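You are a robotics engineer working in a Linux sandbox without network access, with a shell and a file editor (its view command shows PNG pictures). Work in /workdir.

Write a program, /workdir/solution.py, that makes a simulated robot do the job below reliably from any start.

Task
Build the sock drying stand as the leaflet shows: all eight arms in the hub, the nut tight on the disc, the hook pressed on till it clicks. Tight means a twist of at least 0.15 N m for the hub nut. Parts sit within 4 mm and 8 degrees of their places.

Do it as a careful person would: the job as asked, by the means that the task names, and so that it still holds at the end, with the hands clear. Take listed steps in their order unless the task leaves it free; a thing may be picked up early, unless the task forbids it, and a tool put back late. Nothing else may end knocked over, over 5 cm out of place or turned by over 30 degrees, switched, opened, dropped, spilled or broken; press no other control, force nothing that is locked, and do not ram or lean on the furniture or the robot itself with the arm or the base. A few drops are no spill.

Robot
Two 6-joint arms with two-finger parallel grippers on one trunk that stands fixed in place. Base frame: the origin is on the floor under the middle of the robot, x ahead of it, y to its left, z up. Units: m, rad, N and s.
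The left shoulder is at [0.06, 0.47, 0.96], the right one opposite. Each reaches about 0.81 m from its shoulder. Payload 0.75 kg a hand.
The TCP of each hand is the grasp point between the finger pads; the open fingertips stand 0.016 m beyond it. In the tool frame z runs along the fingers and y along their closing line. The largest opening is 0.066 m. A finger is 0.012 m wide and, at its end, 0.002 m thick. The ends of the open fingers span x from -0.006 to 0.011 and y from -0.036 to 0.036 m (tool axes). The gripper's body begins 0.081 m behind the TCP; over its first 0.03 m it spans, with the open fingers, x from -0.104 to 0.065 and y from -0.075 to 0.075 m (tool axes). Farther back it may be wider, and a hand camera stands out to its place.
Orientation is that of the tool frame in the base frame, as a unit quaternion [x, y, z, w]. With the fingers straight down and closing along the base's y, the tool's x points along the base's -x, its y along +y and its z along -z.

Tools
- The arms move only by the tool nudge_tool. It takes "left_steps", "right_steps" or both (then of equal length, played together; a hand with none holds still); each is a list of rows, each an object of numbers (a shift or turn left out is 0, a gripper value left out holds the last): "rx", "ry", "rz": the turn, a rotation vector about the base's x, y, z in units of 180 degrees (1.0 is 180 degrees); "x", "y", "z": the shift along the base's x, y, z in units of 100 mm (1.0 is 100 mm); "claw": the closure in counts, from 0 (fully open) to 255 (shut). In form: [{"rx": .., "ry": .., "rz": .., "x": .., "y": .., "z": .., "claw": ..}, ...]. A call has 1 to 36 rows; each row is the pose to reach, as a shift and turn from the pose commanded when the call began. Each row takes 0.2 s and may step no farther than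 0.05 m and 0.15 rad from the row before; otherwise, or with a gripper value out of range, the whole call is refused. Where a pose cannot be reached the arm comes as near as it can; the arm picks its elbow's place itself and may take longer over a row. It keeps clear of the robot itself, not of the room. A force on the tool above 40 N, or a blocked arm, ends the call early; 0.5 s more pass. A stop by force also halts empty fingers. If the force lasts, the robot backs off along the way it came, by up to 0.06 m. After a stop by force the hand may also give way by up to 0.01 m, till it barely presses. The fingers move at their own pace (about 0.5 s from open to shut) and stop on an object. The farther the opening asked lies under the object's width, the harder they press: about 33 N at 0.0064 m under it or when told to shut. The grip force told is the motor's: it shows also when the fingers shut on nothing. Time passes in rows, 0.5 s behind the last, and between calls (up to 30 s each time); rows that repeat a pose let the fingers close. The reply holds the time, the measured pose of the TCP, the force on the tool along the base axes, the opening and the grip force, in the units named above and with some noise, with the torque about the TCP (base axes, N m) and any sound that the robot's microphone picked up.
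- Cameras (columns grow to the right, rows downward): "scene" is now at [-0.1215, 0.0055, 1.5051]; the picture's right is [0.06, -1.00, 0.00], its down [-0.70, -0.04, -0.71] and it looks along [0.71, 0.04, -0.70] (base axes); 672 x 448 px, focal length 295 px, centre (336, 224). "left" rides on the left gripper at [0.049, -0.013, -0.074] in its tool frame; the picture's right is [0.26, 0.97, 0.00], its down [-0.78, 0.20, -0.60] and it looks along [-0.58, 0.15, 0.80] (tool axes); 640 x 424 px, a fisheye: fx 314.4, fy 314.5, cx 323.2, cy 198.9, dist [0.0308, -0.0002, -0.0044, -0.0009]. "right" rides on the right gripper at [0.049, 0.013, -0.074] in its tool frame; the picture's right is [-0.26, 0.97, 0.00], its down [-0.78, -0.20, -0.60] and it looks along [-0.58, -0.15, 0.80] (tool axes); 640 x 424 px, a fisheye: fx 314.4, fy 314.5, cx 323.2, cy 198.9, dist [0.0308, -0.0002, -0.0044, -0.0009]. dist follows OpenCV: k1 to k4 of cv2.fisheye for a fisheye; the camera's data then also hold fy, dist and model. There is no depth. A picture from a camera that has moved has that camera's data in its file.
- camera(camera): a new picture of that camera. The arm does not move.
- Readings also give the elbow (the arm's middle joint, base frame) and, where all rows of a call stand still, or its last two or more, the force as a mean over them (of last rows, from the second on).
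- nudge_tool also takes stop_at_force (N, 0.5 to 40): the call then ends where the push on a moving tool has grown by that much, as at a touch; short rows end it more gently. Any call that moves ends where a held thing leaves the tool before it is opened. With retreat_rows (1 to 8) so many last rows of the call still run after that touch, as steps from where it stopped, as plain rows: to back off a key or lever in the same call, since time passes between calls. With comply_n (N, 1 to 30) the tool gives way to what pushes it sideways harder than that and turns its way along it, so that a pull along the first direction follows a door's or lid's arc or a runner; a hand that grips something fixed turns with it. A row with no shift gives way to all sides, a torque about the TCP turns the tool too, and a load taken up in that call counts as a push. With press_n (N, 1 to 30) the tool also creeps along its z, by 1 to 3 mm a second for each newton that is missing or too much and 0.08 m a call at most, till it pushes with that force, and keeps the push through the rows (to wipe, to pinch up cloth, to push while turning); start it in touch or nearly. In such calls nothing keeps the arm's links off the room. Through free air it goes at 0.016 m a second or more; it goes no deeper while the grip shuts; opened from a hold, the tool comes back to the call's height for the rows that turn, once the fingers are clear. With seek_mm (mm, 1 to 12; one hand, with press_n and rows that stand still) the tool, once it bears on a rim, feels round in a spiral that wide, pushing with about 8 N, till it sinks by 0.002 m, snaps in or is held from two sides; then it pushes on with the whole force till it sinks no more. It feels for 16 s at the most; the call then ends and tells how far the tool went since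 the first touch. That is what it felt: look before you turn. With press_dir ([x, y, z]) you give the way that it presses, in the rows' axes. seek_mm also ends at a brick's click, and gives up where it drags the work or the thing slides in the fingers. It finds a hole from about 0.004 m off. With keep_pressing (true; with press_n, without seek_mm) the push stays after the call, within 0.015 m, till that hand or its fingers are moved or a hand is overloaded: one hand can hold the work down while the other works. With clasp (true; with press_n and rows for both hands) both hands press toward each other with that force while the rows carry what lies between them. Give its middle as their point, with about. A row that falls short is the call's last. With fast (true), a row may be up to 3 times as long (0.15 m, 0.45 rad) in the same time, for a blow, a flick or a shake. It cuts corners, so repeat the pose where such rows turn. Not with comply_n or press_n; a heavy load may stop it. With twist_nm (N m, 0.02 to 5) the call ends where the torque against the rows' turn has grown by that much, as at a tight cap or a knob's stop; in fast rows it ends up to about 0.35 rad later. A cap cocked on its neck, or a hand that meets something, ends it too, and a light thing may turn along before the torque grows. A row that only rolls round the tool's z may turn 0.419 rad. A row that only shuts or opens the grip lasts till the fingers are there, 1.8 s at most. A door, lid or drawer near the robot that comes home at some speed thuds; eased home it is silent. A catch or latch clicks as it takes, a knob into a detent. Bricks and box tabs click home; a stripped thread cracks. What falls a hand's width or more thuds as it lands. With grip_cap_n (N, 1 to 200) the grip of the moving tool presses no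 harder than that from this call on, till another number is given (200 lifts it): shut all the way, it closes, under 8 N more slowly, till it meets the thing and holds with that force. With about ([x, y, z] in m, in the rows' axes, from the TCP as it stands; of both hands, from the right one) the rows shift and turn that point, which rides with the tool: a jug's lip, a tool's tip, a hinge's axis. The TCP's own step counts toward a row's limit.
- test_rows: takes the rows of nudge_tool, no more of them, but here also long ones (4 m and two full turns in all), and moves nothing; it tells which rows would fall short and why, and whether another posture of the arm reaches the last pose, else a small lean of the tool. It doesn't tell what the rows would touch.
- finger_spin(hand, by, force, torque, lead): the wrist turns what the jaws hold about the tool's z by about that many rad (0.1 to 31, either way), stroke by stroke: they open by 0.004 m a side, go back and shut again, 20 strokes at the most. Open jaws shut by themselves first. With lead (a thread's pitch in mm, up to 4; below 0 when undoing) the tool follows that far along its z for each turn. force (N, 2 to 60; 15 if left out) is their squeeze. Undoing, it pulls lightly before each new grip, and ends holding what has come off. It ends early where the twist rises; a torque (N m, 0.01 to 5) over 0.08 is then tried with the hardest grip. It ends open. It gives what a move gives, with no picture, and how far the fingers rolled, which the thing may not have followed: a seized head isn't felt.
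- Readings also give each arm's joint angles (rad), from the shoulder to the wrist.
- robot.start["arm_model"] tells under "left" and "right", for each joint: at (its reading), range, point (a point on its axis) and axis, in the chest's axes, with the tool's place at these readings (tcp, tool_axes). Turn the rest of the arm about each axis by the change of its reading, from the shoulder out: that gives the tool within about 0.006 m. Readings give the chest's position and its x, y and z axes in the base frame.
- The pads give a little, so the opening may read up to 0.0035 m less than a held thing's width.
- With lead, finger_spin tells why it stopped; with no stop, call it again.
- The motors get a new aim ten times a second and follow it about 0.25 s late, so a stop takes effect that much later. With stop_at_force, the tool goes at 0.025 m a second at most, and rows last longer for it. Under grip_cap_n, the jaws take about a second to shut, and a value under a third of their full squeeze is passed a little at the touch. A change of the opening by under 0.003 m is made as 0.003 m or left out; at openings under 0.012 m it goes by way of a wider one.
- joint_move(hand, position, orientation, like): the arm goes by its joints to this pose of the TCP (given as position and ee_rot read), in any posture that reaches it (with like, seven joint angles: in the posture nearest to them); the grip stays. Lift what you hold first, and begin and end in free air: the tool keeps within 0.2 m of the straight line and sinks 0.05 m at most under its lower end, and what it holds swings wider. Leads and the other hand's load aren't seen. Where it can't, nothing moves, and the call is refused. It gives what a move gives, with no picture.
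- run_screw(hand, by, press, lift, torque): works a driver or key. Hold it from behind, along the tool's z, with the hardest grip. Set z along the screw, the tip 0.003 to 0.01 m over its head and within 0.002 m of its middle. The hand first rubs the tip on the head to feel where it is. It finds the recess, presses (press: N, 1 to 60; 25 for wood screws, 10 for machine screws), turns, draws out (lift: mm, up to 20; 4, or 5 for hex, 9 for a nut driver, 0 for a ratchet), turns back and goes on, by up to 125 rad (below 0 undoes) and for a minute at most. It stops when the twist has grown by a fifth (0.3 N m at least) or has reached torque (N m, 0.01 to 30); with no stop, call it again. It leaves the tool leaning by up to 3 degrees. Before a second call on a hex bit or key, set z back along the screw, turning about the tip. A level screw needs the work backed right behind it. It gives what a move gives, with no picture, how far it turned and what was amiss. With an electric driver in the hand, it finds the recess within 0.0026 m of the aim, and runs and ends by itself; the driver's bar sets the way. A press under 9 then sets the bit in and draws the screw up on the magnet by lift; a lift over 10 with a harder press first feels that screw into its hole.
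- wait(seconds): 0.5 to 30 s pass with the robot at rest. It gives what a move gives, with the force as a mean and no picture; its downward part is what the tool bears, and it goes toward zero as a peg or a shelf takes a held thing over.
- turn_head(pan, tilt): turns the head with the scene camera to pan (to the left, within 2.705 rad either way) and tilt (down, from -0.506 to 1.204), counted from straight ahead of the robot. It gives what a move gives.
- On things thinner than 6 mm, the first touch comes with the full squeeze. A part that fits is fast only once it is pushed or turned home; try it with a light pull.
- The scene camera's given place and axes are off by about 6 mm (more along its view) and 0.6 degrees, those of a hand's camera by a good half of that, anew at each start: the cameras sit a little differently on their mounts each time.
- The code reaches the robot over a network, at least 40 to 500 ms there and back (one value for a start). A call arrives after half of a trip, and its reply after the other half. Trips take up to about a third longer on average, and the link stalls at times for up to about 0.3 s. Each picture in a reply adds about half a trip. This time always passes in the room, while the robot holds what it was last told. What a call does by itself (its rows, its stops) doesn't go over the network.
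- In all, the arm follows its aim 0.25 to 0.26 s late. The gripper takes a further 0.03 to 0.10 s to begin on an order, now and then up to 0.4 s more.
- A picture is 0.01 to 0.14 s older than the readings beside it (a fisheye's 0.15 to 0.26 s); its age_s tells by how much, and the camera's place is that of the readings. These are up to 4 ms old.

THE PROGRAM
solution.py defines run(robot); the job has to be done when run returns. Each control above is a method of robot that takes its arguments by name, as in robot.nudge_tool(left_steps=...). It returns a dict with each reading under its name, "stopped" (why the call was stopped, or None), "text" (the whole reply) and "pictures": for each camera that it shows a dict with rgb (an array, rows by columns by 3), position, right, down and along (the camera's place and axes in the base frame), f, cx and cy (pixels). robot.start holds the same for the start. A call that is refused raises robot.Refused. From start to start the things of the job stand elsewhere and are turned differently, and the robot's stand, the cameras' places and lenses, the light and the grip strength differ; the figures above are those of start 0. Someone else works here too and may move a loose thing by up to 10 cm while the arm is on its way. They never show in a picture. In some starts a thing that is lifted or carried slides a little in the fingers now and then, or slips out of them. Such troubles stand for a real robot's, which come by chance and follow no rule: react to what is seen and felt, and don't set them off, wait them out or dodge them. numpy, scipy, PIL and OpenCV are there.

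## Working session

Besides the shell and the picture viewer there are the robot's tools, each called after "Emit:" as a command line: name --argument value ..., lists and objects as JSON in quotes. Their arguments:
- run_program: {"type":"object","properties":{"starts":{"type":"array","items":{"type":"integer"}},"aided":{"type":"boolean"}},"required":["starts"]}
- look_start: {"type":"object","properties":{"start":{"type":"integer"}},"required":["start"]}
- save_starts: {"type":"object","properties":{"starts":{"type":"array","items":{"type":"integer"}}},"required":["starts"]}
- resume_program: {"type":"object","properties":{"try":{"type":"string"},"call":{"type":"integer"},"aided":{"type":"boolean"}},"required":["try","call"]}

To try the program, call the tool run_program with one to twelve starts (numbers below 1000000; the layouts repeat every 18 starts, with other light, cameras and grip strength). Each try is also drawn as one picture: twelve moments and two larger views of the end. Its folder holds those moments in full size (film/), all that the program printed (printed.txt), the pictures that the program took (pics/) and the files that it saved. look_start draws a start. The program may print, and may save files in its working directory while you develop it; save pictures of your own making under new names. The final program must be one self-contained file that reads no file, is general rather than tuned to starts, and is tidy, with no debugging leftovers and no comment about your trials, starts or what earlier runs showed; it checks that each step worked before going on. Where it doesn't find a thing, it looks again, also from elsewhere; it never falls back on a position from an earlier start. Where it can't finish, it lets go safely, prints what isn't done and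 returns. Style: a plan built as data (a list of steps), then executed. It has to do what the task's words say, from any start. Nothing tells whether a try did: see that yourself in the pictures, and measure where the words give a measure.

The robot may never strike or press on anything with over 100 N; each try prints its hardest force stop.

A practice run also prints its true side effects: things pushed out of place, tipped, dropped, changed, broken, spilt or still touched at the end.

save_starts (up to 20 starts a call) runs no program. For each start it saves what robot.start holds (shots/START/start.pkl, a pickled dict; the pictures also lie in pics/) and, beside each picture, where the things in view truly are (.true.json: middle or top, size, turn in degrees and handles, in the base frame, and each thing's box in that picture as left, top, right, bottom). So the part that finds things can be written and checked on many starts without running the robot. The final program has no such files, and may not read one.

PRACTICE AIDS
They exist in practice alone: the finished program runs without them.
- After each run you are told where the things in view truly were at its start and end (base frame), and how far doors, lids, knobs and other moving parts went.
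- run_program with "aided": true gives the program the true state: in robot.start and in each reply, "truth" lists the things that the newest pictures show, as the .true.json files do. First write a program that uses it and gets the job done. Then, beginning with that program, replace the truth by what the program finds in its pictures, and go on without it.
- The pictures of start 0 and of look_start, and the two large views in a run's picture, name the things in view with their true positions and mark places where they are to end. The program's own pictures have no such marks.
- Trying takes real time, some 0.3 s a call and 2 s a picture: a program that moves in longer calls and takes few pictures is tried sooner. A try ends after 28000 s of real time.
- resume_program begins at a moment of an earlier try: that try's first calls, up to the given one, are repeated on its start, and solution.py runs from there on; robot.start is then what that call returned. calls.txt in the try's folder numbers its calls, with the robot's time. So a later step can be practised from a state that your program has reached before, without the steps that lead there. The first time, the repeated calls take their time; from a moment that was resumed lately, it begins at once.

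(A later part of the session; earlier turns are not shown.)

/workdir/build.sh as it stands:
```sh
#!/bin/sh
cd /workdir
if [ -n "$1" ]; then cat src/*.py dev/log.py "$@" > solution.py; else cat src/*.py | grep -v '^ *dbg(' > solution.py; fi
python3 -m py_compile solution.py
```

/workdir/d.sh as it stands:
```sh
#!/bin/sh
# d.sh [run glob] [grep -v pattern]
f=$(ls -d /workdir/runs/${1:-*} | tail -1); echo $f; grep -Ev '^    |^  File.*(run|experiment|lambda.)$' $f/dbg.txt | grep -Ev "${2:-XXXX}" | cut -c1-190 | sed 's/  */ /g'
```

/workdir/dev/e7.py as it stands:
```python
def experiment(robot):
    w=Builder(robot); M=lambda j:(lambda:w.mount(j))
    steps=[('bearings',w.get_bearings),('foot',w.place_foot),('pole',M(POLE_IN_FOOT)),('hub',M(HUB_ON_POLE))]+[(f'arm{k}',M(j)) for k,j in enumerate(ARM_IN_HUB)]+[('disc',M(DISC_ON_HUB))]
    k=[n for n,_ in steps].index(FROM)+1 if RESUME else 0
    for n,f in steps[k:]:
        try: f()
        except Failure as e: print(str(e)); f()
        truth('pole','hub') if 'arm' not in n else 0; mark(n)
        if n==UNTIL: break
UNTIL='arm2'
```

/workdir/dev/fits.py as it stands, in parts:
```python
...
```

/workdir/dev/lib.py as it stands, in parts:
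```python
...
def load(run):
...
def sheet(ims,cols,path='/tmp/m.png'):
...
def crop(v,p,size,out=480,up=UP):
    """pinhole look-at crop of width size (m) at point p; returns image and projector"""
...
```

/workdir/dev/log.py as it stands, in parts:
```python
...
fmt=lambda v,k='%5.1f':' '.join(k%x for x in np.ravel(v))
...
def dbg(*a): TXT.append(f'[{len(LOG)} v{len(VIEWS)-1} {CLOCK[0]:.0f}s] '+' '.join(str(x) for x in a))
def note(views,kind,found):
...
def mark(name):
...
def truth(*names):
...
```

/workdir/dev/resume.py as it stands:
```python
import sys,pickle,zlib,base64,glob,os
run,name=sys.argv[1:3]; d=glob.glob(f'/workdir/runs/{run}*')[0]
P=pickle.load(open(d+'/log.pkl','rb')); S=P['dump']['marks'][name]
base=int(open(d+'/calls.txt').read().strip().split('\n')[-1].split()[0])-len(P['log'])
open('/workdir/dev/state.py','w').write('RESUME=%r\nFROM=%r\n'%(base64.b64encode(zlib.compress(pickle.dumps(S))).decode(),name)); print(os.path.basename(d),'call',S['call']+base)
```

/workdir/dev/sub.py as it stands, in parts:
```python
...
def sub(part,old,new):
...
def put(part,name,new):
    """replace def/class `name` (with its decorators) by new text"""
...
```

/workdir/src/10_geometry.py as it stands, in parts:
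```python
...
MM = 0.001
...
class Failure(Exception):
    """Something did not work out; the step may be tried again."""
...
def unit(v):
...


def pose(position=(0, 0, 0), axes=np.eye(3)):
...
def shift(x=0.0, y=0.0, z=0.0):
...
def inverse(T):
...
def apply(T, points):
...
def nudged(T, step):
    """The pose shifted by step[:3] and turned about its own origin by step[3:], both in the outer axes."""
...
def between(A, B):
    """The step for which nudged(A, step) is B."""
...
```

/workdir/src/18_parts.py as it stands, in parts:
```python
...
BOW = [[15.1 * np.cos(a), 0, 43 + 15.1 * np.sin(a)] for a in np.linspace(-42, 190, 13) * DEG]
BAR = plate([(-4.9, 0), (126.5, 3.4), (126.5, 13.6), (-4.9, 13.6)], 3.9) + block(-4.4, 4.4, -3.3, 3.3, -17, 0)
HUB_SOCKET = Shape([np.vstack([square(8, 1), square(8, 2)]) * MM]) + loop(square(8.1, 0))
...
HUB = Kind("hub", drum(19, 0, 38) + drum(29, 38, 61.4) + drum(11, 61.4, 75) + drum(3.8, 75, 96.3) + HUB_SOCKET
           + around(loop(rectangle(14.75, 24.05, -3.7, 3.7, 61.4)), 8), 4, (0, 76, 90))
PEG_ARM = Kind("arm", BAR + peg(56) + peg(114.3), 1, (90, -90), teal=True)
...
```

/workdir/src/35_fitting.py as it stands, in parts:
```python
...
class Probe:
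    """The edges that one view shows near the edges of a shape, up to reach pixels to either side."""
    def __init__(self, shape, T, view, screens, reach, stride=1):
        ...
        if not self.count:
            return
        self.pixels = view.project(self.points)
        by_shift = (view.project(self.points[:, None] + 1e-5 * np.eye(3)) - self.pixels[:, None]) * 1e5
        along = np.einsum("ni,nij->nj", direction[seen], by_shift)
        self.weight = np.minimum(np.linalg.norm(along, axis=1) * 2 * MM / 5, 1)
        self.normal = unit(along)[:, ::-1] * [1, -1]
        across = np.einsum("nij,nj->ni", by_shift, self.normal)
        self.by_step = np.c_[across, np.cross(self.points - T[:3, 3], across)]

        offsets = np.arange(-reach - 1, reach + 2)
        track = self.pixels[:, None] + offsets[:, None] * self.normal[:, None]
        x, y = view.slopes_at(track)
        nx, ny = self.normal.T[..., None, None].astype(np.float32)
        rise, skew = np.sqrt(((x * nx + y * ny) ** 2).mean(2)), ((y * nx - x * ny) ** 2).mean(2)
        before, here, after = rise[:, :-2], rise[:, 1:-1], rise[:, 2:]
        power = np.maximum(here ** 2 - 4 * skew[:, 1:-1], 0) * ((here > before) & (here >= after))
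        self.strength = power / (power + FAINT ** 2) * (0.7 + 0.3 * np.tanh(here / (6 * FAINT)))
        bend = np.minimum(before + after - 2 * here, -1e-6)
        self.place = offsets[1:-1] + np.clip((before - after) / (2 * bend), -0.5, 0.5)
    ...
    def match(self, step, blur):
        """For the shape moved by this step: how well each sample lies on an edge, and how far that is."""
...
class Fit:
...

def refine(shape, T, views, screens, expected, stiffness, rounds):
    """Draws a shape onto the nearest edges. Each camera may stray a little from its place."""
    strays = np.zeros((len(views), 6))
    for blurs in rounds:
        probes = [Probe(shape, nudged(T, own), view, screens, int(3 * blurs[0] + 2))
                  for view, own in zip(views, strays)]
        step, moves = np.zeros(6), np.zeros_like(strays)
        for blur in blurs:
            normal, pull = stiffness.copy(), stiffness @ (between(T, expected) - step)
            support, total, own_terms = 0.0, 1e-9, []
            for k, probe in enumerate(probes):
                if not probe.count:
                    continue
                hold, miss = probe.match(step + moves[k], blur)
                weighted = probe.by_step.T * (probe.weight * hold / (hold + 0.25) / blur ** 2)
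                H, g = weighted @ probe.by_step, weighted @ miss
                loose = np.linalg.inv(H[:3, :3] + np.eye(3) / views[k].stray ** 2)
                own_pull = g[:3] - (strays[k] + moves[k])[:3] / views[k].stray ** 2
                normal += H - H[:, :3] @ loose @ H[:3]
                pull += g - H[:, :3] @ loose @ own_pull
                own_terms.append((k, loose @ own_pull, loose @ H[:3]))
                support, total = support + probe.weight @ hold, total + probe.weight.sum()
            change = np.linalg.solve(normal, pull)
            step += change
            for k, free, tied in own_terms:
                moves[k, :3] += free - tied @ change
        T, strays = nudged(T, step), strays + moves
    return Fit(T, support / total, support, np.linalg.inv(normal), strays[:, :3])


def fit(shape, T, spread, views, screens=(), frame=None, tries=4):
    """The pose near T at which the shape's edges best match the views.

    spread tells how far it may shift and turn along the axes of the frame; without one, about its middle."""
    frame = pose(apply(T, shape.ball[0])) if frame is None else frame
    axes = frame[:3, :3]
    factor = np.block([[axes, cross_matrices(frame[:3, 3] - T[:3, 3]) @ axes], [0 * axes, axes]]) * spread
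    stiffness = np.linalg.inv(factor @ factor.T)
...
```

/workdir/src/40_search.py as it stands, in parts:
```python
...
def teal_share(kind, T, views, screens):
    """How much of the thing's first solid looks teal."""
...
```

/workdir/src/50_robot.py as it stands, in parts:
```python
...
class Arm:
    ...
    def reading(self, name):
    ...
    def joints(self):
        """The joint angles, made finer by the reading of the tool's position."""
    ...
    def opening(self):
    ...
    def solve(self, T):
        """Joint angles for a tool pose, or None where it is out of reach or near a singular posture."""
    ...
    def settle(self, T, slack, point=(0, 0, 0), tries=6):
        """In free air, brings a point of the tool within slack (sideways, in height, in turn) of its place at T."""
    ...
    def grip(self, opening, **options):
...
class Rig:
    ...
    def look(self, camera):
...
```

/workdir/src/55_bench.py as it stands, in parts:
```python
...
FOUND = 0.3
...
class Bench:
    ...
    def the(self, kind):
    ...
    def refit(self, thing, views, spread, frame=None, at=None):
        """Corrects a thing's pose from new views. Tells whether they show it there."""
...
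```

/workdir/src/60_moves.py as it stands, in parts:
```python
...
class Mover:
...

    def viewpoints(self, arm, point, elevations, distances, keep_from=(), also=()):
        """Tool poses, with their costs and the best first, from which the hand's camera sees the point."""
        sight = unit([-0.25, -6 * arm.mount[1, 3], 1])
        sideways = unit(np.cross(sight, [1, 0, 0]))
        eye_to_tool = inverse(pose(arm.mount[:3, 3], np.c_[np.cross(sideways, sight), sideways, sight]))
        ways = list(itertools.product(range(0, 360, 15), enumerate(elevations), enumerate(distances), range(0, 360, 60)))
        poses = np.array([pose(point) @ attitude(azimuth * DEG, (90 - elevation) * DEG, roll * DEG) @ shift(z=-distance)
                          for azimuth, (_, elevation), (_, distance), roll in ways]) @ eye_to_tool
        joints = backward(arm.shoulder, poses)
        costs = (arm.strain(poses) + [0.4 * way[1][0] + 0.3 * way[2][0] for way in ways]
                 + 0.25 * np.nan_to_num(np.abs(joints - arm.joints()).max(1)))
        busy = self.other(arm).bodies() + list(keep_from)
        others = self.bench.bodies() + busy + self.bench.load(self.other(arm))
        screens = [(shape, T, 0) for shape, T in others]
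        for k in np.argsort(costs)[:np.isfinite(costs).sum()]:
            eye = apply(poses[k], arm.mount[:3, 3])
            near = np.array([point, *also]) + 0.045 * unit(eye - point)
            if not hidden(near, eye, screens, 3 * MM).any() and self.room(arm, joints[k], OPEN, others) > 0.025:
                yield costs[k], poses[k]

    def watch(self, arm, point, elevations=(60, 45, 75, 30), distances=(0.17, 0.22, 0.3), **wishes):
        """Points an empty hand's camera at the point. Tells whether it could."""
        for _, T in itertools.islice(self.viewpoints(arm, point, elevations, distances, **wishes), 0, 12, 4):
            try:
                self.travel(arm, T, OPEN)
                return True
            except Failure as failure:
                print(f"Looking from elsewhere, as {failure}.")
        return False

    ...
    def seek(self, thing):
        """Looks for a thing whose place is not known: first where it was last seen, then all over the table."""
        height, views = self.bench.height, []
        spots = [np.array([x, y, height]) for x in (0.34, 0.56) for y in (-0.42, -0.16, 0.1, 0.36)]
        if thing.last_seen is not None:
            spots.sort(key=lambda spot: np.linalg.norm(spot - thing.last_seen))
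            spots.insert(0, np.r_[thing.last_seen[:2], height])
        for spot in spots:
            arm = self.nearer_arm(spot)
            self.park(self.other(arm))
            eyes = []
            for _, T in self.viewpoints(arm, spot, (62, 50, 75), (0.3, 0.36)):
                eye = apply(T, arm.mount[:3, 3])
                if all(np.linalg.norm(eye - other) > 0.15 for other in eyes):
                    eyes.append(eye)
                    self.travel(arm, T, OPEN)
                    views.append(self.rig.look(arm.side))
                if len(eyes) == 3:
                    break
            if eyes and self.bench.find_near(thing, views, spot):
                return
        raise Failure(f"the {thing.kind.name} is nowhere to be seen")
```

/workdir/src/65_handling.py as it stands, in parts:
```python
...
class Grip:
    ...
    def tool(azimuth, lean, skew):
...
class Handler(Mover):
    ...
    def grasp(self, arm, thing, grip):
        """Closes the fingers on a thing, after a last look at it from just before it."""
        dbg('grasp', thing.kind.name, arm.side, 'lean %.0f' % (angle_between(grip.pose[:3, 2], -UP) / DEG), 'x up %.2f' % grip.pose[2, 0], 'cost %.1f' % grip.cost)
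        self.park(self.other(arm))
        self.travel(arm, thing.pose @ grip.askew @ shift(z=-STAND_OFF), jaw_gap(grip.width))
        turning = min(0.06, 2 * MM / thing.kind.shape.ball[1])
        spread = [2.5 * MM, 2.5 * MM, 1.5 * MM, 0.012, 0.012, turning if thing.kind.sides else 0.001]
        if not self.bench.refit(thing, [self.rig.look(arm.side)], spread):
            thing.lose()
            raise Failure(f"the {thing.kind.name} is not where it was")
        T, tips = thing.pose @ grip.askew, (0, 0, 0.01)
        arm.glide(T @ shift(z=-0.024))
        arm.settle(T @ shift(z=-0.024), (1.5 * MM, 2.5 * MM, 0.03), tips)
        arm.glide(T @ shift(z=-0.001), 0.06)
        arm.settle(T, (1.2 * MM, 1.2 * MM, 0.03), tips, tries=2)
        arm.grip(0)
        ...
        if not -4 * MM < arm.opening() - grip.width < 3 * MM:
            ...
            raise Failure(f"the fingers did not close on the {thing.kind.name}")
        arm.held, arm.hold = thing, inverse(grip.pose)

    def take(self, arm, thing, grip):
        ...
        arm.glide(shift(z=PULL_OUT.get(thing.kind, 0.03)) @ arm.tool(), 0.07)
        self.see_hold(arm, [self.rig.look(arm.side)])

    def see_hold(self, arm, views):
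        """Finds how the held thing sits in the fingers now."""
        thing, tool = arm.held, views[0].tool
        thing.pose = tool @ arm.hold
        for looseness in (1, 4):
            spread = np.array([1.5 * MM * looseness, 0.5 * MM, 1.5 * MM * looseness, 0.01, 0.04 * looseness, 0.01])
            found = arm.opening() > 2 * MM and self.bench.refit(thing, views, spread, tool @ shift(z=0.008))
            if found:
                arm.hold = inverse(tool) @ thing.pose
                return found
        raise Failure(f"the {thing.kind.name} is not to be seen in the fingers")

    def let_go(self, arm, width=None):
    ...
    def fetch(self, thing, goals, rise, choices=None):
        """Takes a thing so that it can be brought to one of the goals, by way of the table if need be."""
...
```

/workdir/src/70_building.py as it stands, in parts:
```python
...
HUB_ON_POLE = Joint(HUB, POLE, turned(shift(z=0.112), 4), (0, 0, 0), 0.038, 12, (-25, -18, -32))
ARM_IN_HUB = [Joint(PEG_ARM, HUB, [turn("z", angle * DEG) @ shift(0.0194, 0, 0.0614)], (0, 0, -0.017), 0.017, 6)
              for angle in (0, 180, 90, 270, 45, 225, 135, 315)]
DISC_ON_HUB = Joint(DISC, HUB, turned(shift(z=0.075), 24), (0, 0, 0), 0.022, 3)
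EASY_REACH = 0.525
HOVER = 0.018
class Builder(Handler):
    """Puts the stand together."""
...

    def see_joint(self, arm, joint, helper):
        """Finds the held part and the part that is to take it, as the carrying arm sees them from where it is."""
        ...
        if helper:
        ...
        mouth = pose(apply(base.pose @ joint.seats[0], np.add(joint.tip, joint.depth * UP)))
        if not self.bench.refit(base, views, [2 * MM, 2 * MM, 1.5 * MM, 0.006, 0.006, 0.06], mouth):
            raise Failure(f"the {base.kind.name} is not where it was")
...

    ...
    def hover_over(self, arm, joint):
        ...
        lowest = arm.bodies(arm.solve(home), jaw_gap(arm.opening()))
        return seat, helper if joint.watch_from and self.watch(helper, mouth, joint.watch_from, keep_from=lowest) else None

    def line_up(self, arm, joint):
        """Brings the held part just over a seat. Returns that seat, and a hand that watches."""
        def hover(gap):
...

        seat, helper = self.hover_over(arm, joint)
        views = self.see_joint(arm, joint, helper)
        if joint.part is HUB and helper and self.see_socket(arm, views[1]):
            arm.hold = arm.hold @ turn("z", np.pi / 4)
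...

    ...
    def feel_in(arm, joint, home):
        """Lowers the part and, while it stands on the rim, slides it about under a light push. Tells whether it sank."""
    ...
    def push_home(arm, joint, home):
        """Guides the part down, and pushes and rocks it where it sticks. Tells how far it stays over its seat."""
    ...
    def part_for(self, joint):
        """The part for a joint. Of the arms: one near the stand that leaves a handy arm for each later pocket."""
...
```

```bash
cd /workdir && ./d.sh '016*' | tail -90; ls runs/016_start6 runs/016_start6/film
```

```text
/workdir/runs/016_start6
[0 v-1 0s] fetch hub (0.3971541185900658, 1, 259, [0, 1])
[0 v-1 0s] grasp hub right lean 30 x up 0.50 cost 0.0
[0 v-1 0s] travel left [0, 1] 0.51 -0.38 1.83 0.01 1.70 -0.02 room 29 30
[1 v-1 188s] travel right [0, 2, 9, 1] 0.05 0.60 1.54 0.57 0.69 2.00 room 23 12
[3 v0 194s] refit hub m 0.70 s 204 -2.0 -2.3 0.3 -12.7 3.2 -3.5 
[5 v0 197s] settled 1 0.7 -0.3 0.9 -6.0 -13.4 -1.4 | trim 2 -6 1 -8 3 -4
[8 v0 200s] settled 1 0.4 -0.2 0.5 2.7 -3.5 2.0 | trim 7 -3 4 -9 3 4
[9 v0 202s] shut 0.0569 33.4 -0.7 0.7 -0.6 -1.0 8.5 -3.2
[11 v1 203s] refit hub m 0.51 s 148 1.1 0.9 0.4 16.8 -16.8 1.0 
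[11 v1 203s] travel right [0, 9, 1] 1.04 0.40 1.37 -0.27 0.93 -2.55 room 24 18
[13 v1 215s] travel left [0, 1] -0.66 0.67 2.13 -2.39 1.43 -2.37 room 30 27
[16 v3 222s] refit hub m 0.54 s 224 -0.2 -0.1 -0.2 -0.6 4.9 -0.5 
[16 v3 222s] refit pole m 0.56 s 60 -1.4 -0.6 -1.5 0.1 6.0 -16.0 
[16 v3 222s] socket [0.5695001025180421, 0.034964917200082615]
[18 v3 225s] settled 1 -0.3 0.9 0.4 4.4 3.3 1.1 | trim 3 2 -10 7 5 -9
[20 v5 225s] refit hub m 0.53 s 217 0.2 0.0 0.1 -0.1 -2.8 -0.3 
[20 v5 225s] refit pole m 0.61 s 63 -0.2 1.4 5.7 -0.5 1.9 1.1 
[23 v5 228s] settled 2 -1.9 0.9 -0.5 7.6 5.7 11.3 | trim 3 -1 -3 7 1 -10
[24 v5 229s] feel -3.2 -0.3 -5.8 -3.1 9.4 9.2 [ 2.3 5. -1.8]
[25 v5 231s] push 0.5 1.1 3.0 31.5 27.0 -18.6 9.6 [ 0.2 0.9 12.8]
[26 v5 233s] push 3.5 0.1 1.9 32.0 15.9 -4.7 -3.5 [-1. -3.4 7. ]
[27 v5 235s] push 6.5 -1.1 0.7 31.5 14.1 -4.1 10.7 [ 0.7 2.2 17.6]
[28 v5 238s] push 9.5 0.8 1.8 31.4 9.7 -2.0 1.8 [-2. -4.2 21.5]
[29 v5 241s] push 12.5 -3.5 -0.1 31.7 13.9 -2.8 2.5 [ 2.8 4.6 23. ]
[33 v7 244s] refit pole m 0.19 s 19 1.6 0.4 -0.0 -0.6 0.8 4.8 
[33 v7 244s] refit hub m 0.09 s 45 -4.4 1.0 -1.0 24.1 5.8 6.5 
[33 v7 244s] seated -1.1 3.5 31.7 4.2 -13.5 2.6
[33 v7 244s] TRUTH square pole [0.379, -0.01, 0.829] -28.0 0 [0.754, 0.904]
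[33 v7 244s] TRUTH sock stand hub [0.379, -0.01, 0.914] -118.0 0 [0.866, 0.963]
[33 v7 244s] MARK hub
[33 v7 244s] fetch arm (1.2699231583305197, 0, 38, [0, 0])
[33 v7 244s] grasp arm left lean 25 x up 0.42 cost 0.4
[33 v7 244s] travel right [0, 2, 1] -0.52 -0.37 1.81 0.00 1.70 0.00 room 6 30
[34 v7 252s] travel left [0, 11, 1] -0.73 0.79 1.12 0.28 1.60 0.64 room 24 22
[37 v8 262s] refit arm m 0.62 s 69 -0.1 -0.3 3.0 8.3 -24.7 7.1 
[44 v8 269s] settled 5 1.8 0.1 -0.1 -0.7 6.3 0.5 | trim -5 -13 3 1 -7 7
[47 v8 273s] settled 1 1.9 -0.6 1.0 -3.6 -1.4 -0.8 | trim -4 -11 6 0 -6 10
[48 v8 274s] shut 0.0068 32.9 -1.8 0.7 -1.1 0.4 3.0 4.4
[50 v9 276s] refit arm m 0.34 s 20 0.3 0.8 0.2 29.6 5.8 -11.5 
[50 v9 276s] travel left [0, 2, 1] -0.80 0.69 0.73 -0.38 1.60 -1.92 room 18 4
[52 v10 282s] refit arm m 0.44 s 22 0.1 0.5 0.5 32.4 -10.1 2.7 
[52 v10 282s] refit hub m 0.14 s 40 2.8 -2.3 2.6 -1.0 8.8 151.9 
[52 v10 282s] PRINT the hub is not where it was
[52 v10 282s] travel left [0, 1] -0.79 0.67 0.78 -0.41 1.57 -1.89 room 6 4
[54 v11 283s] refit arm m 0.52 s 28 0.1 -0.4 1.1 -30.5 8.5 7.7 
[54 v11 283s] refit hub m 0.11 s 31 1.6 2.2 -0.2 -1.6 2.2 36.2 
[54 v11 283s] Traceback (most recent call last):
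 File "solution.py", line 1772, in mount
 File "solution.py", line 1710, in line_up
 File "solution.py", line 1676, in see_joint
<run_path>.Failure: the hub is not where it was

During handling of the above exception, another exception occurred:

Traceback (most recent call last):
 File "solution.py", line 1772, in mount
 File "solution.py", line 1710, in line_up
 File "solution.py", line 1676, in see_joint
<run_path>.Failure: the hub is not where it was

[54 v11 283s] MARK end
[54 v11 283s] cpu 3.348796626 wall 106.66751885414124
runs/016_start6:
calls.txt
dbg.txt
film
film.png
log.pkl
pics
printed.txt
solution.py

runs/016_start6/film:
00_143s.png
01_151s.png
02_160s.png
03_177s.png
04_188s.png
05_198s.png
06_212s.png
07_224s.png
08_238s.png
09_265s.png
10_282s.png
11_283s.png
```

View /workdir/start0/pics/000_scene.png

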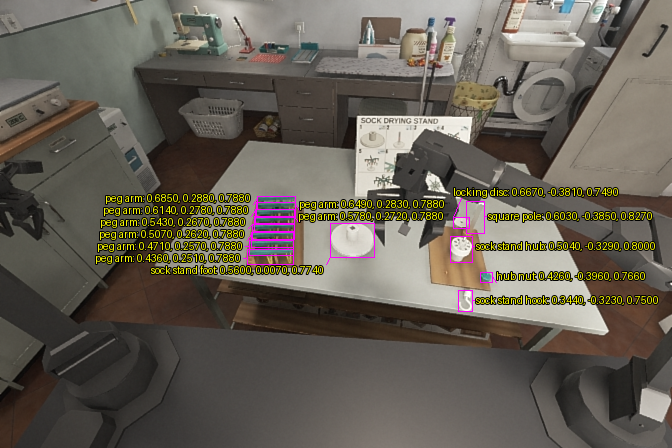

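```bash
cd /workdir && cat > /tmp/a.py <<'E'
exec(open('/workdir/dev/lib.py').read())
L,V,D=load('016*')
sheet([V[k].rgb for k in (8,9,10,11)],2)
E
python3 /tmp/a.py
```

```text
(no output)
```

View /tmp/m.png

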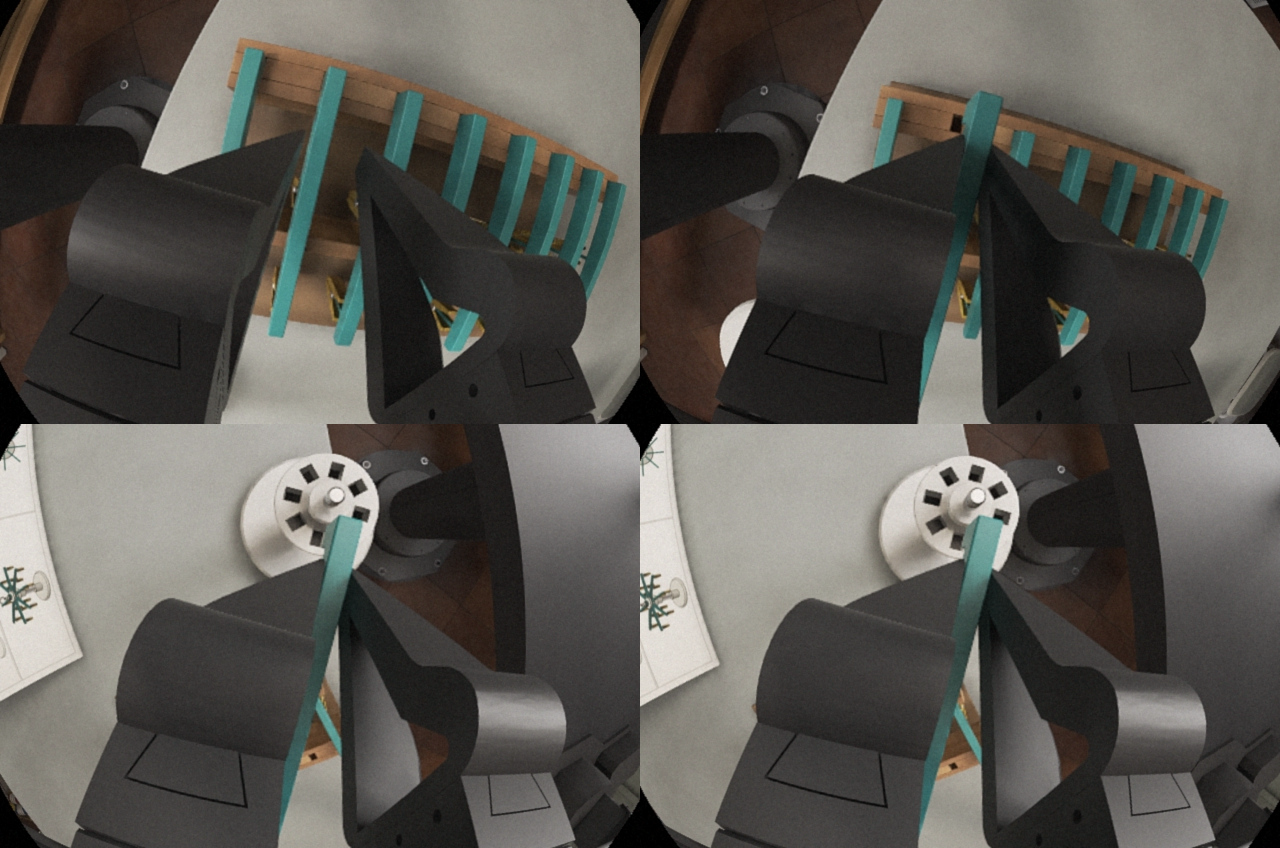

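```bash
cd /workdir && cat > /tmp/ed.py <<'E'
exec(open('/workdir/dev/sub.py').read())
sub('70_','def see_joint(self, arm, joint, helper):','def see_joint(self, arm, joint, helper, doubt=1.0):')
sub('70_','self.bench.refit(base, views, [2 * MM, 2 * MM, 1.5 * MM, 0.006, 0.006, 0.06], mouth)','self.bench.refit(base, views, doubt * np.array([1.8 * MM, 1.8 * MM, 1.4 * MM, 0.008, 0.008, 0.05]), mouth)')
sub('70_','''        self.see_joint(arm, joint, helper)
        arm.settle(hover(0.0025)''','''        self.see_joint(arm, joint, helper, 0.35)
        arm.settle(hover(0.0025)''')
E
python3 /tmp/ed.py
cat > dev/e9.py <<'E'
def experiment(robot):
    w=Builder(robot); joint=ARM_IN_HUB[0]; joint.watch_from=(15,25,5); thing,base=w.part_for(joint),w.bench.the(HUB)
    arm=w.fetch(thing,[base.pose@s for s in joint.seats],joint.depth+HOVER)
    seat,helper=w.line_up(arm,joint); mark('lined')
    def rel(): return between(np.eye(4),inverse(base.pose@seat@shift(z=joint.depth)@pose(joint.tip))@arm.tool()@arm.hold@pose(joint.tip))*1e3
    def see(tag):
        a=rel(); w.see_joint(arm,joint,helper,0.35); dbg('EXP',tag,'enc',fmt(a[:3]),'| seen',fmt(rel()),arm.reading('ft_force'))
    see('hover')
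    home=base.pose@seat@inverse(arm.hold)
    ok=w.feel_in(arm,joint,home); see(str(ok))
    if ok: w.push_home(arm,joint,home); see('home')
    truth('arm','hub')
E
python3 dev/resume.py 015 hub && ./build.sh dev/state.py dev/e9.py
```

```text
015_start6 call 162
```

Emit:
resume_program --try "015_start6" --call 162 --aided true

```text
start 6: the program ran to its end; ended at 274 s after 33 calls; force stops 0; side effects: sa arm1 is still touched; picture: runs/017_start6/film.png
truly, at the start (base frame, m): sock stand foot middle [0.571, -0.045, 0.768], turned -135.0 degrees; square pole middle [0.638, -0.423, 0.821], turned -77.0 degrees; sock stand hub middle [0.615, -0.351, 0.794], turned -104.0 degrees; peg arm middle [0.417, 0.183, 0.782], turned -80.0 degrees; peg arm middle [0.452, 0.189, 0.782], turned -80.0 degrees; peg arm middle [0.488, 0.195, 0.782], turned -80.0 degrees; peg arm middle [0.523, 0.202, 0.782], turned -80.0 degrees; peg arm middle [0.559, 0.208, 0.782], turned -80.0 degrees; peg arm middle [0.594, 0.214, 0.782], turned -80.0 degrees; peg arm middle [0.63, 0.22, 0.782], turned -80.0 degrees; peg arm middle [0.665, 0.227, 0.782], turned -80.0 degrees; locking disc middle [0.468, -0.353, 0.751], turned 155.0 degrees; hub nut middle [0.369, -0.394, 0.752], turned -21.0 degrees; sock stand hook middle [0.54, -0.337, 0.752], turned 108.0 degrees
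truly, at the end (base frame, m): sock stand foot middle [0.379, -0.01, 0.768], turned -118.0 degrees; square pole middle [0.379, -0.01, 0.829], turned -28.0 degrees; sock stand hub middle [0.379, -0.01, 0.914], turned -118.0 degrees; peg arm middle [0.417, 0.183, 0.782], turned -80.0 degrees; peg arm middle [0.418, 0.062, 0.911], turned 62.0 degrees; peg arm middle [0.488, 0.195, 0.782], turned -80.0 degrees; peg arm middle [0.523, 0.202, 0.782], turned -80.0 degrees; peg arm middle [0.559, 0.208, 0.782], turned -80.0 degrees; peg arm middle [0.594, 0.214, 0.782], turned -80.0 degrees; peg arm middle [0.63, 0.22, 0.782], turned -80.0 degrees; peg arm middle [0.665, 0.227, 0.782], turned -80.0 degrees; locking disc middle [0.467, -0.353, 0.751], turned 155.0 degrees; hub nut middle [0.369, -0.394, 0.752], turned -21.0 degrees; sock stand hook middle [0.539, -0.337, 0.752], turned 107.0 degrees; arm board middle [0.542, 0.201, 0.769], turned -80.0 degrees; hub board middle [0.539, -0.399, 0.752], turned -77.0 degrees
```

```bash
cd /workdir && ./d.sh
```

```text
/workdir/runs/017_start6
[0 v-1 0s] fetch arm (0.8494440225776241, 0, 45, [0, 0])
[0 v-1 0s] grasp arm left lean 20 x up 0.34 cost 0.2
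[0 v-1 0s] travel right [0, 2, 1] -0.52 -0.37 1.81 0.00 1.70 0.00 room 10 30
[1 v-1 236s] travel left [0, 2, 9, 1] -0.70 0.72 1.22 0.24 1.50 0.65 room 30 23
[3 v0 241s] refit arm m 0.63 s 61 -0.4 -0.1 3.3 7.8 -16.7 7.4 
[6 v0 244s] settled 2 0.6 0.3 0.1 3.8 0.6 -4.1 | trim -5 -16 9 2 -1 7
[9 v0 247s] settled 1 -0.5 -1.0 0.6 -7.9 -1.0 -5.4 | trim -6 -13 2 -2 -5 10
[10 v0 248s] shut 0.0068 32.8 1.0 0.8 -0.7 6.6 -0.4 5.2
[12 v1 251s] refit arm m 0.33 s 19 0.0 0.6 -0.0 23.6 16.8 -6.8 
[12 v1 251s] travel left [0, 2, 1] -0.82 0.72 0.80 -0.31 1.54 -1.91 room 18 4
[13 v1 256s] travel right [0, 1] 0.47 0.55 1.63 1.43 1.24 -0.99 room 30 30
[16 v3 261s] refit arm m 0.47 s 94 0.4 0.8 -0.7 29.2 -26.9 3.8 
[16 v3 261s] refit hub m 0.62 s 288 0.0 0.9 1.5 3.7 3.9 2.6 
[20 v3 266s] settled 2 -1.3 0.6 -1.0 4.7 -4.9 3.2 | trim -4 2 -16 2 18 1
[22 v5 266s] refit arm m 0.44 s 79 -0.2 -0.1 -0.7 -2.8 2.8 3.5 
[22 v5 266s] refit hub m 0.63 s 310 -0.2 0.3 -0.2 -1.7 0.8 3.3 
[25 v5 269s] settled 2 -0.5 -1.5 1.0 -7.8 -12.6 8.5 | trim -4 2 -16 -1 15 -0
[25 v5 269s] MARK lined
[27 v7 269s] refit arm m 0.42 s 69 -0.2 0.0 -1.1 -4.5 -9.0 0.9 
[27 v7 269s] refit hub m 0.63 s 305 0.3 -0.3 -0.8 -2.2 1.3 0.0 
[27 v7 269s] EXP hover enc 1.6 0.2 1.5 | seen 1.5 0.7 1.3 4.6 -3.9 -7.6 [-5.9 5.9 -1.5]
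[28 v7 271s] feel -1.1 -0.7 -6.2 0.0 5.5 9.6 [ 11.5 -12.7 0.4]
[30 v9 271s] refit arm m 0.46 s 63 -0.3 0.0 -1.2 -4.2 -5.7 -0.4 
[30 v9 271s] refit hub m 0.62 s 305 -0.7 -0.3 -0.5 -0.6 -0.9 -4.2 
[30 v9 271s] EXP True enc -1.1 0.7 -6.2 | seen -0.7 0.4 -6.9 -1.1 3.6 13.3 [ 11.5 -12.7 0.4]
[31 v9 273s] push 0.5 -0.3 -0.8 0.0 -5.6 -3.2 2.7 [0.3 0.7 5.9]
[33 v11 273s] refit arm m 0.45 s 51 -0.5 0.2 -1.6 9.2 1.9 -11.5 
[33 v11 273s] refit hub m 0.60 s 285 0.5 -0.5 -0.4 -0.8 4.5 2.8 
[33 v11 273s] EXP home enc -0.5 -0.7 -17.6 | seen -0.4 0.7 -18.8 -9.0 -5.6 -7.8 [0.3 0.7 5.9]
[33 v11 273s] TRUTH sock stand hub [0.379, -0.01, 0.914] -118.0 0 [0.865, 0.963]
[33 v11 273s] TRUTH peg arm [0.418, 0.062, 0.911] 62.0 2 [0.877, 0.945]
[33 v11 273s] MARK end
[33 v11 273s] cpu 1.961395039 wall 46.28719973564148
```

```bash
cd /workdir && cat > /tmp/a.py <<'E'
exec(open('/workdir/dev/lib.py').read())
L,V,D=load('017*'); ims=[]
for n in (3,7,9,11):
    v=V[n]; F={k:v.pose@T for k,T,m in v.fits}
    ims.append(crop(v,apply(F['arm'],[0.002,0,-0.005]),0.05,400)[0])
sheet(ims,4,'/tmp/n.png')
E
python3 /tmp/a.py; python3 dev/fits.py 017 60 arm 5,0,-3 2 6 8 10 3 7 9 11
```

```text
(no output)
```

View /tmp/m.png

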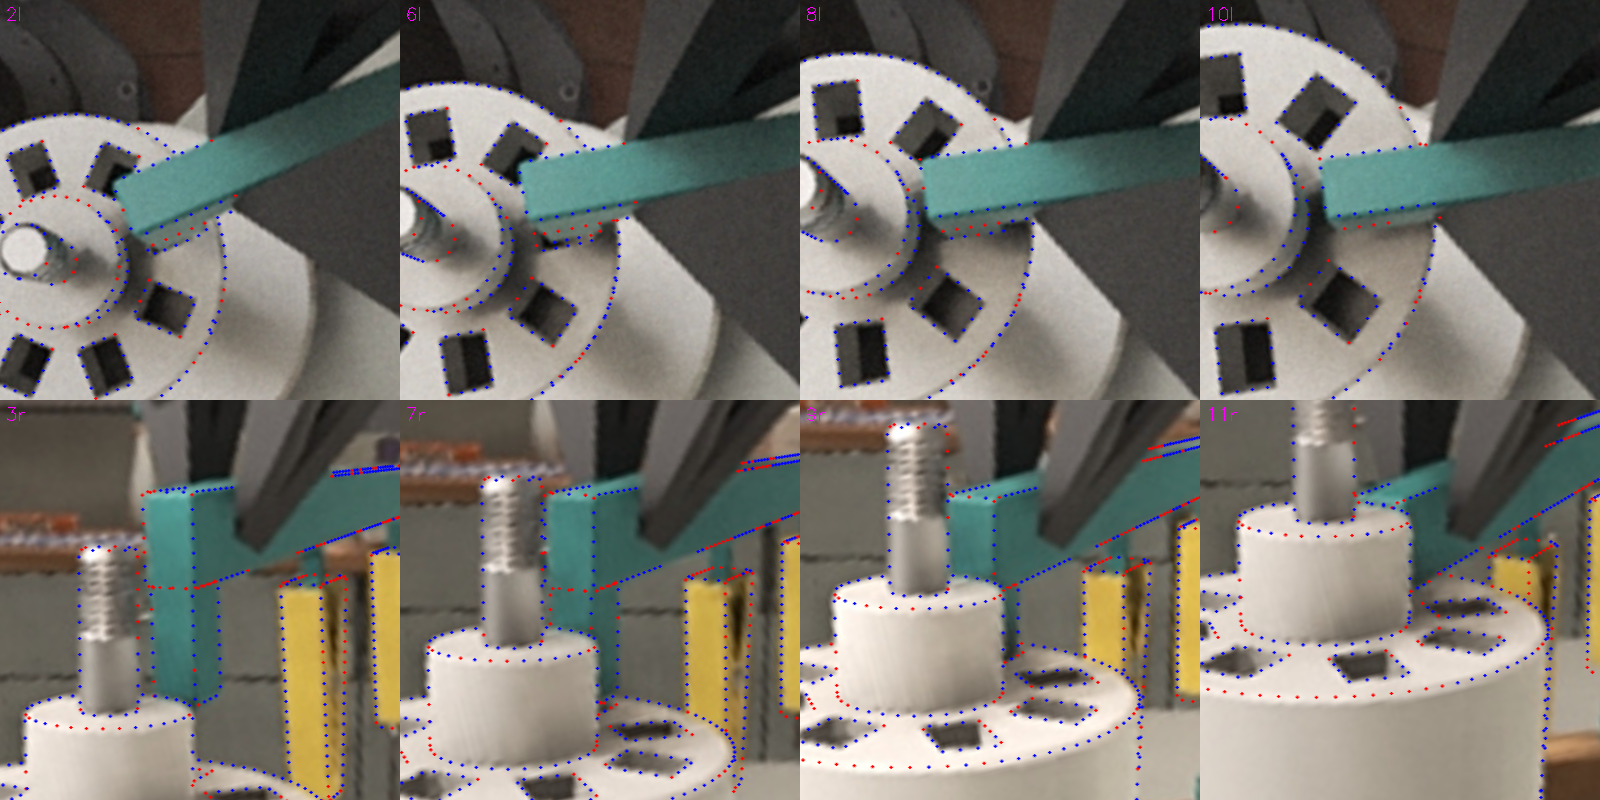

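View /tmp/n.png

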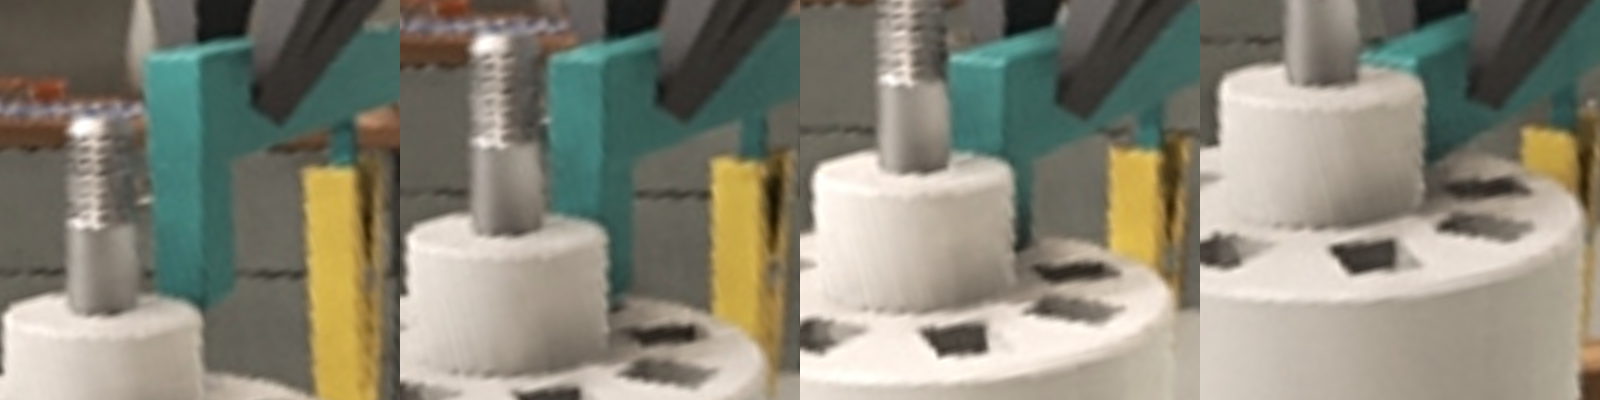

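```bash
cd /workdir && python3 dev/fits.py 017 50 arm 5,0,8 0 1 && cp /tmp/m.png /tmp/m1.png && python3 dev/fits.py 017 50 arm 115,0,8 0 3 && python3 -c "
import cv2,numpy as np
cv2.imwrite('/tmp/m.png',np.hstack([cv2.imread('/tmp/m1.png'),cv2.imread('/tmp/m.png')]))"
```

```text
(no output)
```

View /tmp/m.png

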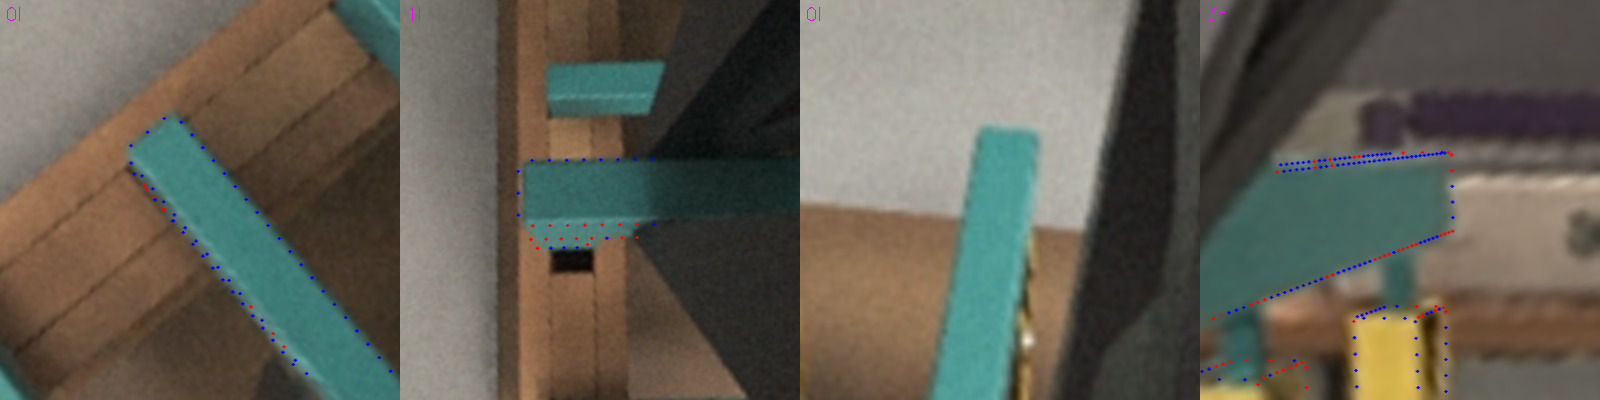

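```bash
cd /workdir && cat > /tmp/ed.py <<'E'
exec(open('/workdir/dev/sub.py').read())
sub('35_','''        self.by_step = np.c_[across, np.cross(self.points - T[:3, 3], across)]
''','''        self.by_step = np.c_[across, np.cross(self.points - T[:3, 3], across)]
        self.roughness = 0.5 * MM * np.linalg.norm(across, axis=1)
        self.sight = unit(self.points.mean(0) - eye)
''')
put('35_','refine','''
def refine(shape, T, views, screens, expected, stiffness, rounds):
    """Draws a shape onto the nearest edges.

    Each camera may stray a little from its place, and more along its sight, as apparent size tells little."""
    strays = np.zeros((len(views), 6))
    for blurs in rounds:
        probes = [Probe(shape, nudged(T, own), view, screens, int(3 * blurs[0] + 2))
                  for view, own in zip(views, strays)]
        step, moves = np.zeros(6), np.zeros_like(strays)
        for blur in blurs:
            normal, pull = stiffness.copy(), stiffness @ (between(T, expected) - step)
            support, total, own_terms = 0.0, 1e-9, []
            for k, probe in enumerate(probes):
                if not probe.count:
                    continue
                hold, miss = probe.match(step + moves[k], blur)
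                weight = probe.weight * hold / (hold + 0.25) / (blur ** 2 + probe.roughness ** 2)
                H, g = weight * probe.by_step.T @ probe.by_step, weight * probe.by_step.T @ miss
                growth = np.abs(probe.by_step[:, :3] @ probe.sight)
                lengthwise = probe.sight * min(0.4 * (weight @ growth) / (weight @ growth ** 2 + 1e-9), 0.008)
                tether = np.linalg.inv(views[k].stray ** 2 * np.eye(3) + np.outer(lengthwise, lengthwise))
                loose = np.linalg.inv(H[:3, :3] + tether)
                own_pull = g[:3] - tether @ (strays[k] + moves[k])[:3]
                normal += H - H[:, :3] @ loose @ H[:3]
                pull += g - H[:, :3] @ loose @ own_pull
                own_terms.append((k, loose @ own_pull, loose @ H[:3]))
                support, total = support + probe.weight @ hold, total + probe.weight.sum()
            change = np.linalg.solve(normal, pull)
            step += change
            for k, free, tied in own_terms:
                moves[k, :3] += free - tied @ change
        T, strays = nudged(T, step), strays + moves
    sideways = [np.cross(probe.sight, np.cross(own[:3], probe.sight)) if probe.count else np.zeros(3)
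                for probe, own in zip(probes, strays)]
    return Fit(T, support / total, support, np.linalg.inv(normal), np.array(sideways))
''')
put('55_','refit','''
    def refit(self, thing, views, spread, frame=None, at=None, wider=None):
        """Corrects a thing's pose from new views, within the wider spread if that fits clearly better.

        Returns the fit, or None if the views do not show the thing there."""
        screens, at = self.screens(thing), thing.pose if at is None else at
        found = fit(thing.kind.shape, at, spread, views, screens, frame)
        if wider is not None:
            farther = fit(thing.kind.shape, at, wider, views, screens, frame, tries=6)
            dbg('   wider', 'm %.2f s %.0f' % (farther.merit, farther.support), fmt(1e3 * between(at, farther.pose))) if farther.merit > 1.04 * found.merit else 0
            found = farther if farther.merit > 1.15 * found.merit else found
        dbg('   refit', thing.kind.name, 'm %.2f s %.0f' % (found.merit, found.support), fmt(1e3 * between(at, found.pose)), note(views, thing.kind, found))
        if found.merit < FOUND or (teal_share(thing.kind, found.pose, views, screens) > 0.4) != thing.kind.teal:
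            return None
        if thing.fitted:
            change = found.pose @ inverse(thing.pose)
            for part in self.things:
                part.pose = change @ part.pose if part.fitted else part.pose
        thing.pose = found.pose
        return found
''')
put('65_','see_hold','''
    def see_hold(self, arm, views):
        """Finds how the held thing sits in the fingers now."""
        thing, tool = arm.held, views[0].tool
        thing.pose = tool @ arm.hold
        snug, slid = [MM, 0.5 * MM, MM, 0.01, 0.02, 0.01], [5 * MM, 0.5 * MM, 5 * MM, 0.015, 0.14, 0.015]
        found = arm.opening() > 2 * MM and self.bench.refit(thing, views, snug, tool @ shift(z=0.008), wider=slid)
        if not found:
            raise Failure(f"the {thing.kind.name} is not to be seen in the fingers")
        arm.hold = inverse(tool) @ thing.pose
        return found
''')
sub('65_','''        arm.held, arm.hold = thing, inverse(grip.pose)
''','''        off_centre = between(np.eye(4), inverse(T) @ arm.tool()) * [1, 0, 1, 0, 1, 0]
        arm.held, arm.hold = thing, inverse(grip.pose @ nudged(np.eye(4), off_centre))
''')
sub('65_','''        self.see_hold(arm, [self.rig.look(arm.side)])

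    def see_hold''','''
    def see_hold''')
sub('60_','def viewpoints(self, arm, point, elevations, distances, keep_from=(), also=()):\n        """Tool poses, with their costs and the best first, from which the hand\'s camera sees the point."""',
 'def viewpoints(self, arm, point, elevations, distances, keep_from=(), across=np.zeros(3)):\n        """Tool poses, the best first, from which the hand\'s camera sees the point, if it can across a direction."""')
sub('60_','''                 + 0.25 * np.nan_to_num(np.abs(joints - arm.joints()).max(1)))''','''                 + 0.25 * np.nan_to_num(np.abs(joints - arm.joints()).max(1)) + (poses[:, :3, :3] @ sight @ across) ** 2)''')
sub('60_','''            near = np.array([point, *also]) + 0.045 * unit(eye - point)''','''            near = point[None] + 0.045 * unit(eye - point)''')
sub('60_','yield costs[k], poses[k]','yield poses[k]')
sub('60_','for _, T in itertools.islice(self.viewpoints','for T in itertools.islice(self.viewpoints')
sub('60_','for _, T in self.viewpoints','for T in self.viewpoints')
sub('70_','''        return seat, helper if joint.watch_from and self.watch(helper, mouth, joint.watch_from, keep_from=lowest) else None''',
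'''        lengthwise = (base.pose @ seat)[:3, 0] * (joint.part is PEG_ARM)
        return seat, helper if self.watch(helper, mouth, joint.watch_from, keep_from=lowest, across=lengthwise) else None''')
sub('70_','(0, 0, -0.017), 0.017, 6)','(0, 0, -0.017), 0.017, 6, (20, 30, 10))')
sub('70_','(0, 0, 0), 0.022, 3)','(0, 0, 0), 0.022, 3, (10, 20, 0))')
sub('18_','[(-4.9, 0), (126.5, 3.4), (126.5, 13.6), (-4.9, 13.6)], 3.9)','[(-4.9, 0), (126.5, 3.4), (126.5, 13.6), (-4.9, 13.6)], 3.95)')
E
python3 /tmp/ed.py; sed -i "s/UNTIL='arm2'/UNTIL='disc'/; s/truth('pole','hub') if 'arm' not in n else 0/truth('pole','hub','disc','arm') if n=='disc' else 0/" dev/e7.py; ./build.sh dev/state.py dev/e7.py
```

```text
(no output)
```

Emit:
resume_program --try "015_start6" --call 162 --aided true

```text
start 6: the program ran to its end; ended at 509 s after 178 calls; force stops 0; side effects: none; picture: runs/018_start6/film.png
truly, at the start (base frame, m): sock stand foot middle [0.571, -0.045, 0.768], turned -135.0 degrees; square pole middle [0.638, -0.423, 0.821], turned -77.0 degrees; sock stand hub middle [0.615, -0.351, 0.794], turned -104.0 degrees; peg arm middle [0.417, 0.183, 0.782], turned -80.0 degrees; peg arm middle [0.452, 0.189, 0.782], turned -80.0 degrees; peg arm middle [0.488, 0.195, 0.782], turned -80.0 degrees; peg arm middle [0.523, 0.202, 0.782], turned -80.0 degrees; peg arm middle [0.559, 0.208, 0.782], turned -80.0 degrees; peg arm middle [0.594, 0.214, 0.782], turned -80.0 degrees; peg arm middle [0.63, 0.22, 0.782], turned -80.0 degrees; peg arm middle [0.665, 0.227, 0.782], turned -80.0 degrees; locking disc middle [0.468, -0.353, 0.751], turned 155.0 degrees; hub nut middle [0.369, -0.394, 0.752], turned -21.0 degrees; sock stand hook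 middle [0.54, -0.337, 0.752], turned 108.0 degrees
truly, at the end (base frame, m): sock stand foot middle [0.379, -0.01, 0.768], turned -118.0 degrees; square pole middle [0.379, -0.009, 0.829], turned -28.0 degrees; sock stand hub middle [0.379, -0.008, 0.914], turned -118.0 degrees; peg arm middle [0.414, 0.184, 0.782], turned -80.0 degrees; peg arm middle [0.417, 0.063, 0.907], turned 62.0 degrees; peg arm middle [0.308, 0.03, 0.907], turned 152.0 degrees; peg arm middle [0.356, 0.069, 0.906], turned 107.0 degrees; peg arm middle [0.341, -0.08, 0.909], turned -118.0 degrees; peg arm middle [0.45, -0.046, 0.909], turned -28.0 degrees; peg arm middle [0.624, 0.23, 0.788], turned -80.0 degrees; peg arm middle [0.662, 0.228, 0.782], turned -80.0 degrees; locking disc middle [0.467, -0.353, 0.751], turned 155.0 degrees; hub nut middle [0.369, -0.394, 0.752], turned -21.0 degrees; sock stand hook middle [0.539, -0.337, 0.752], turned 107.0 degrees; arm board middle [0.539, 0.202, 0.769], turned -80.0 degrees
stopped in row 9 (left hand): the held thing left the tool; the commanded pose is now the measured one
f"the {thing.kind.name} is not to be seen in the fingers")
<run_path>.Failure: the arm is not to be seen in the fingers
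```

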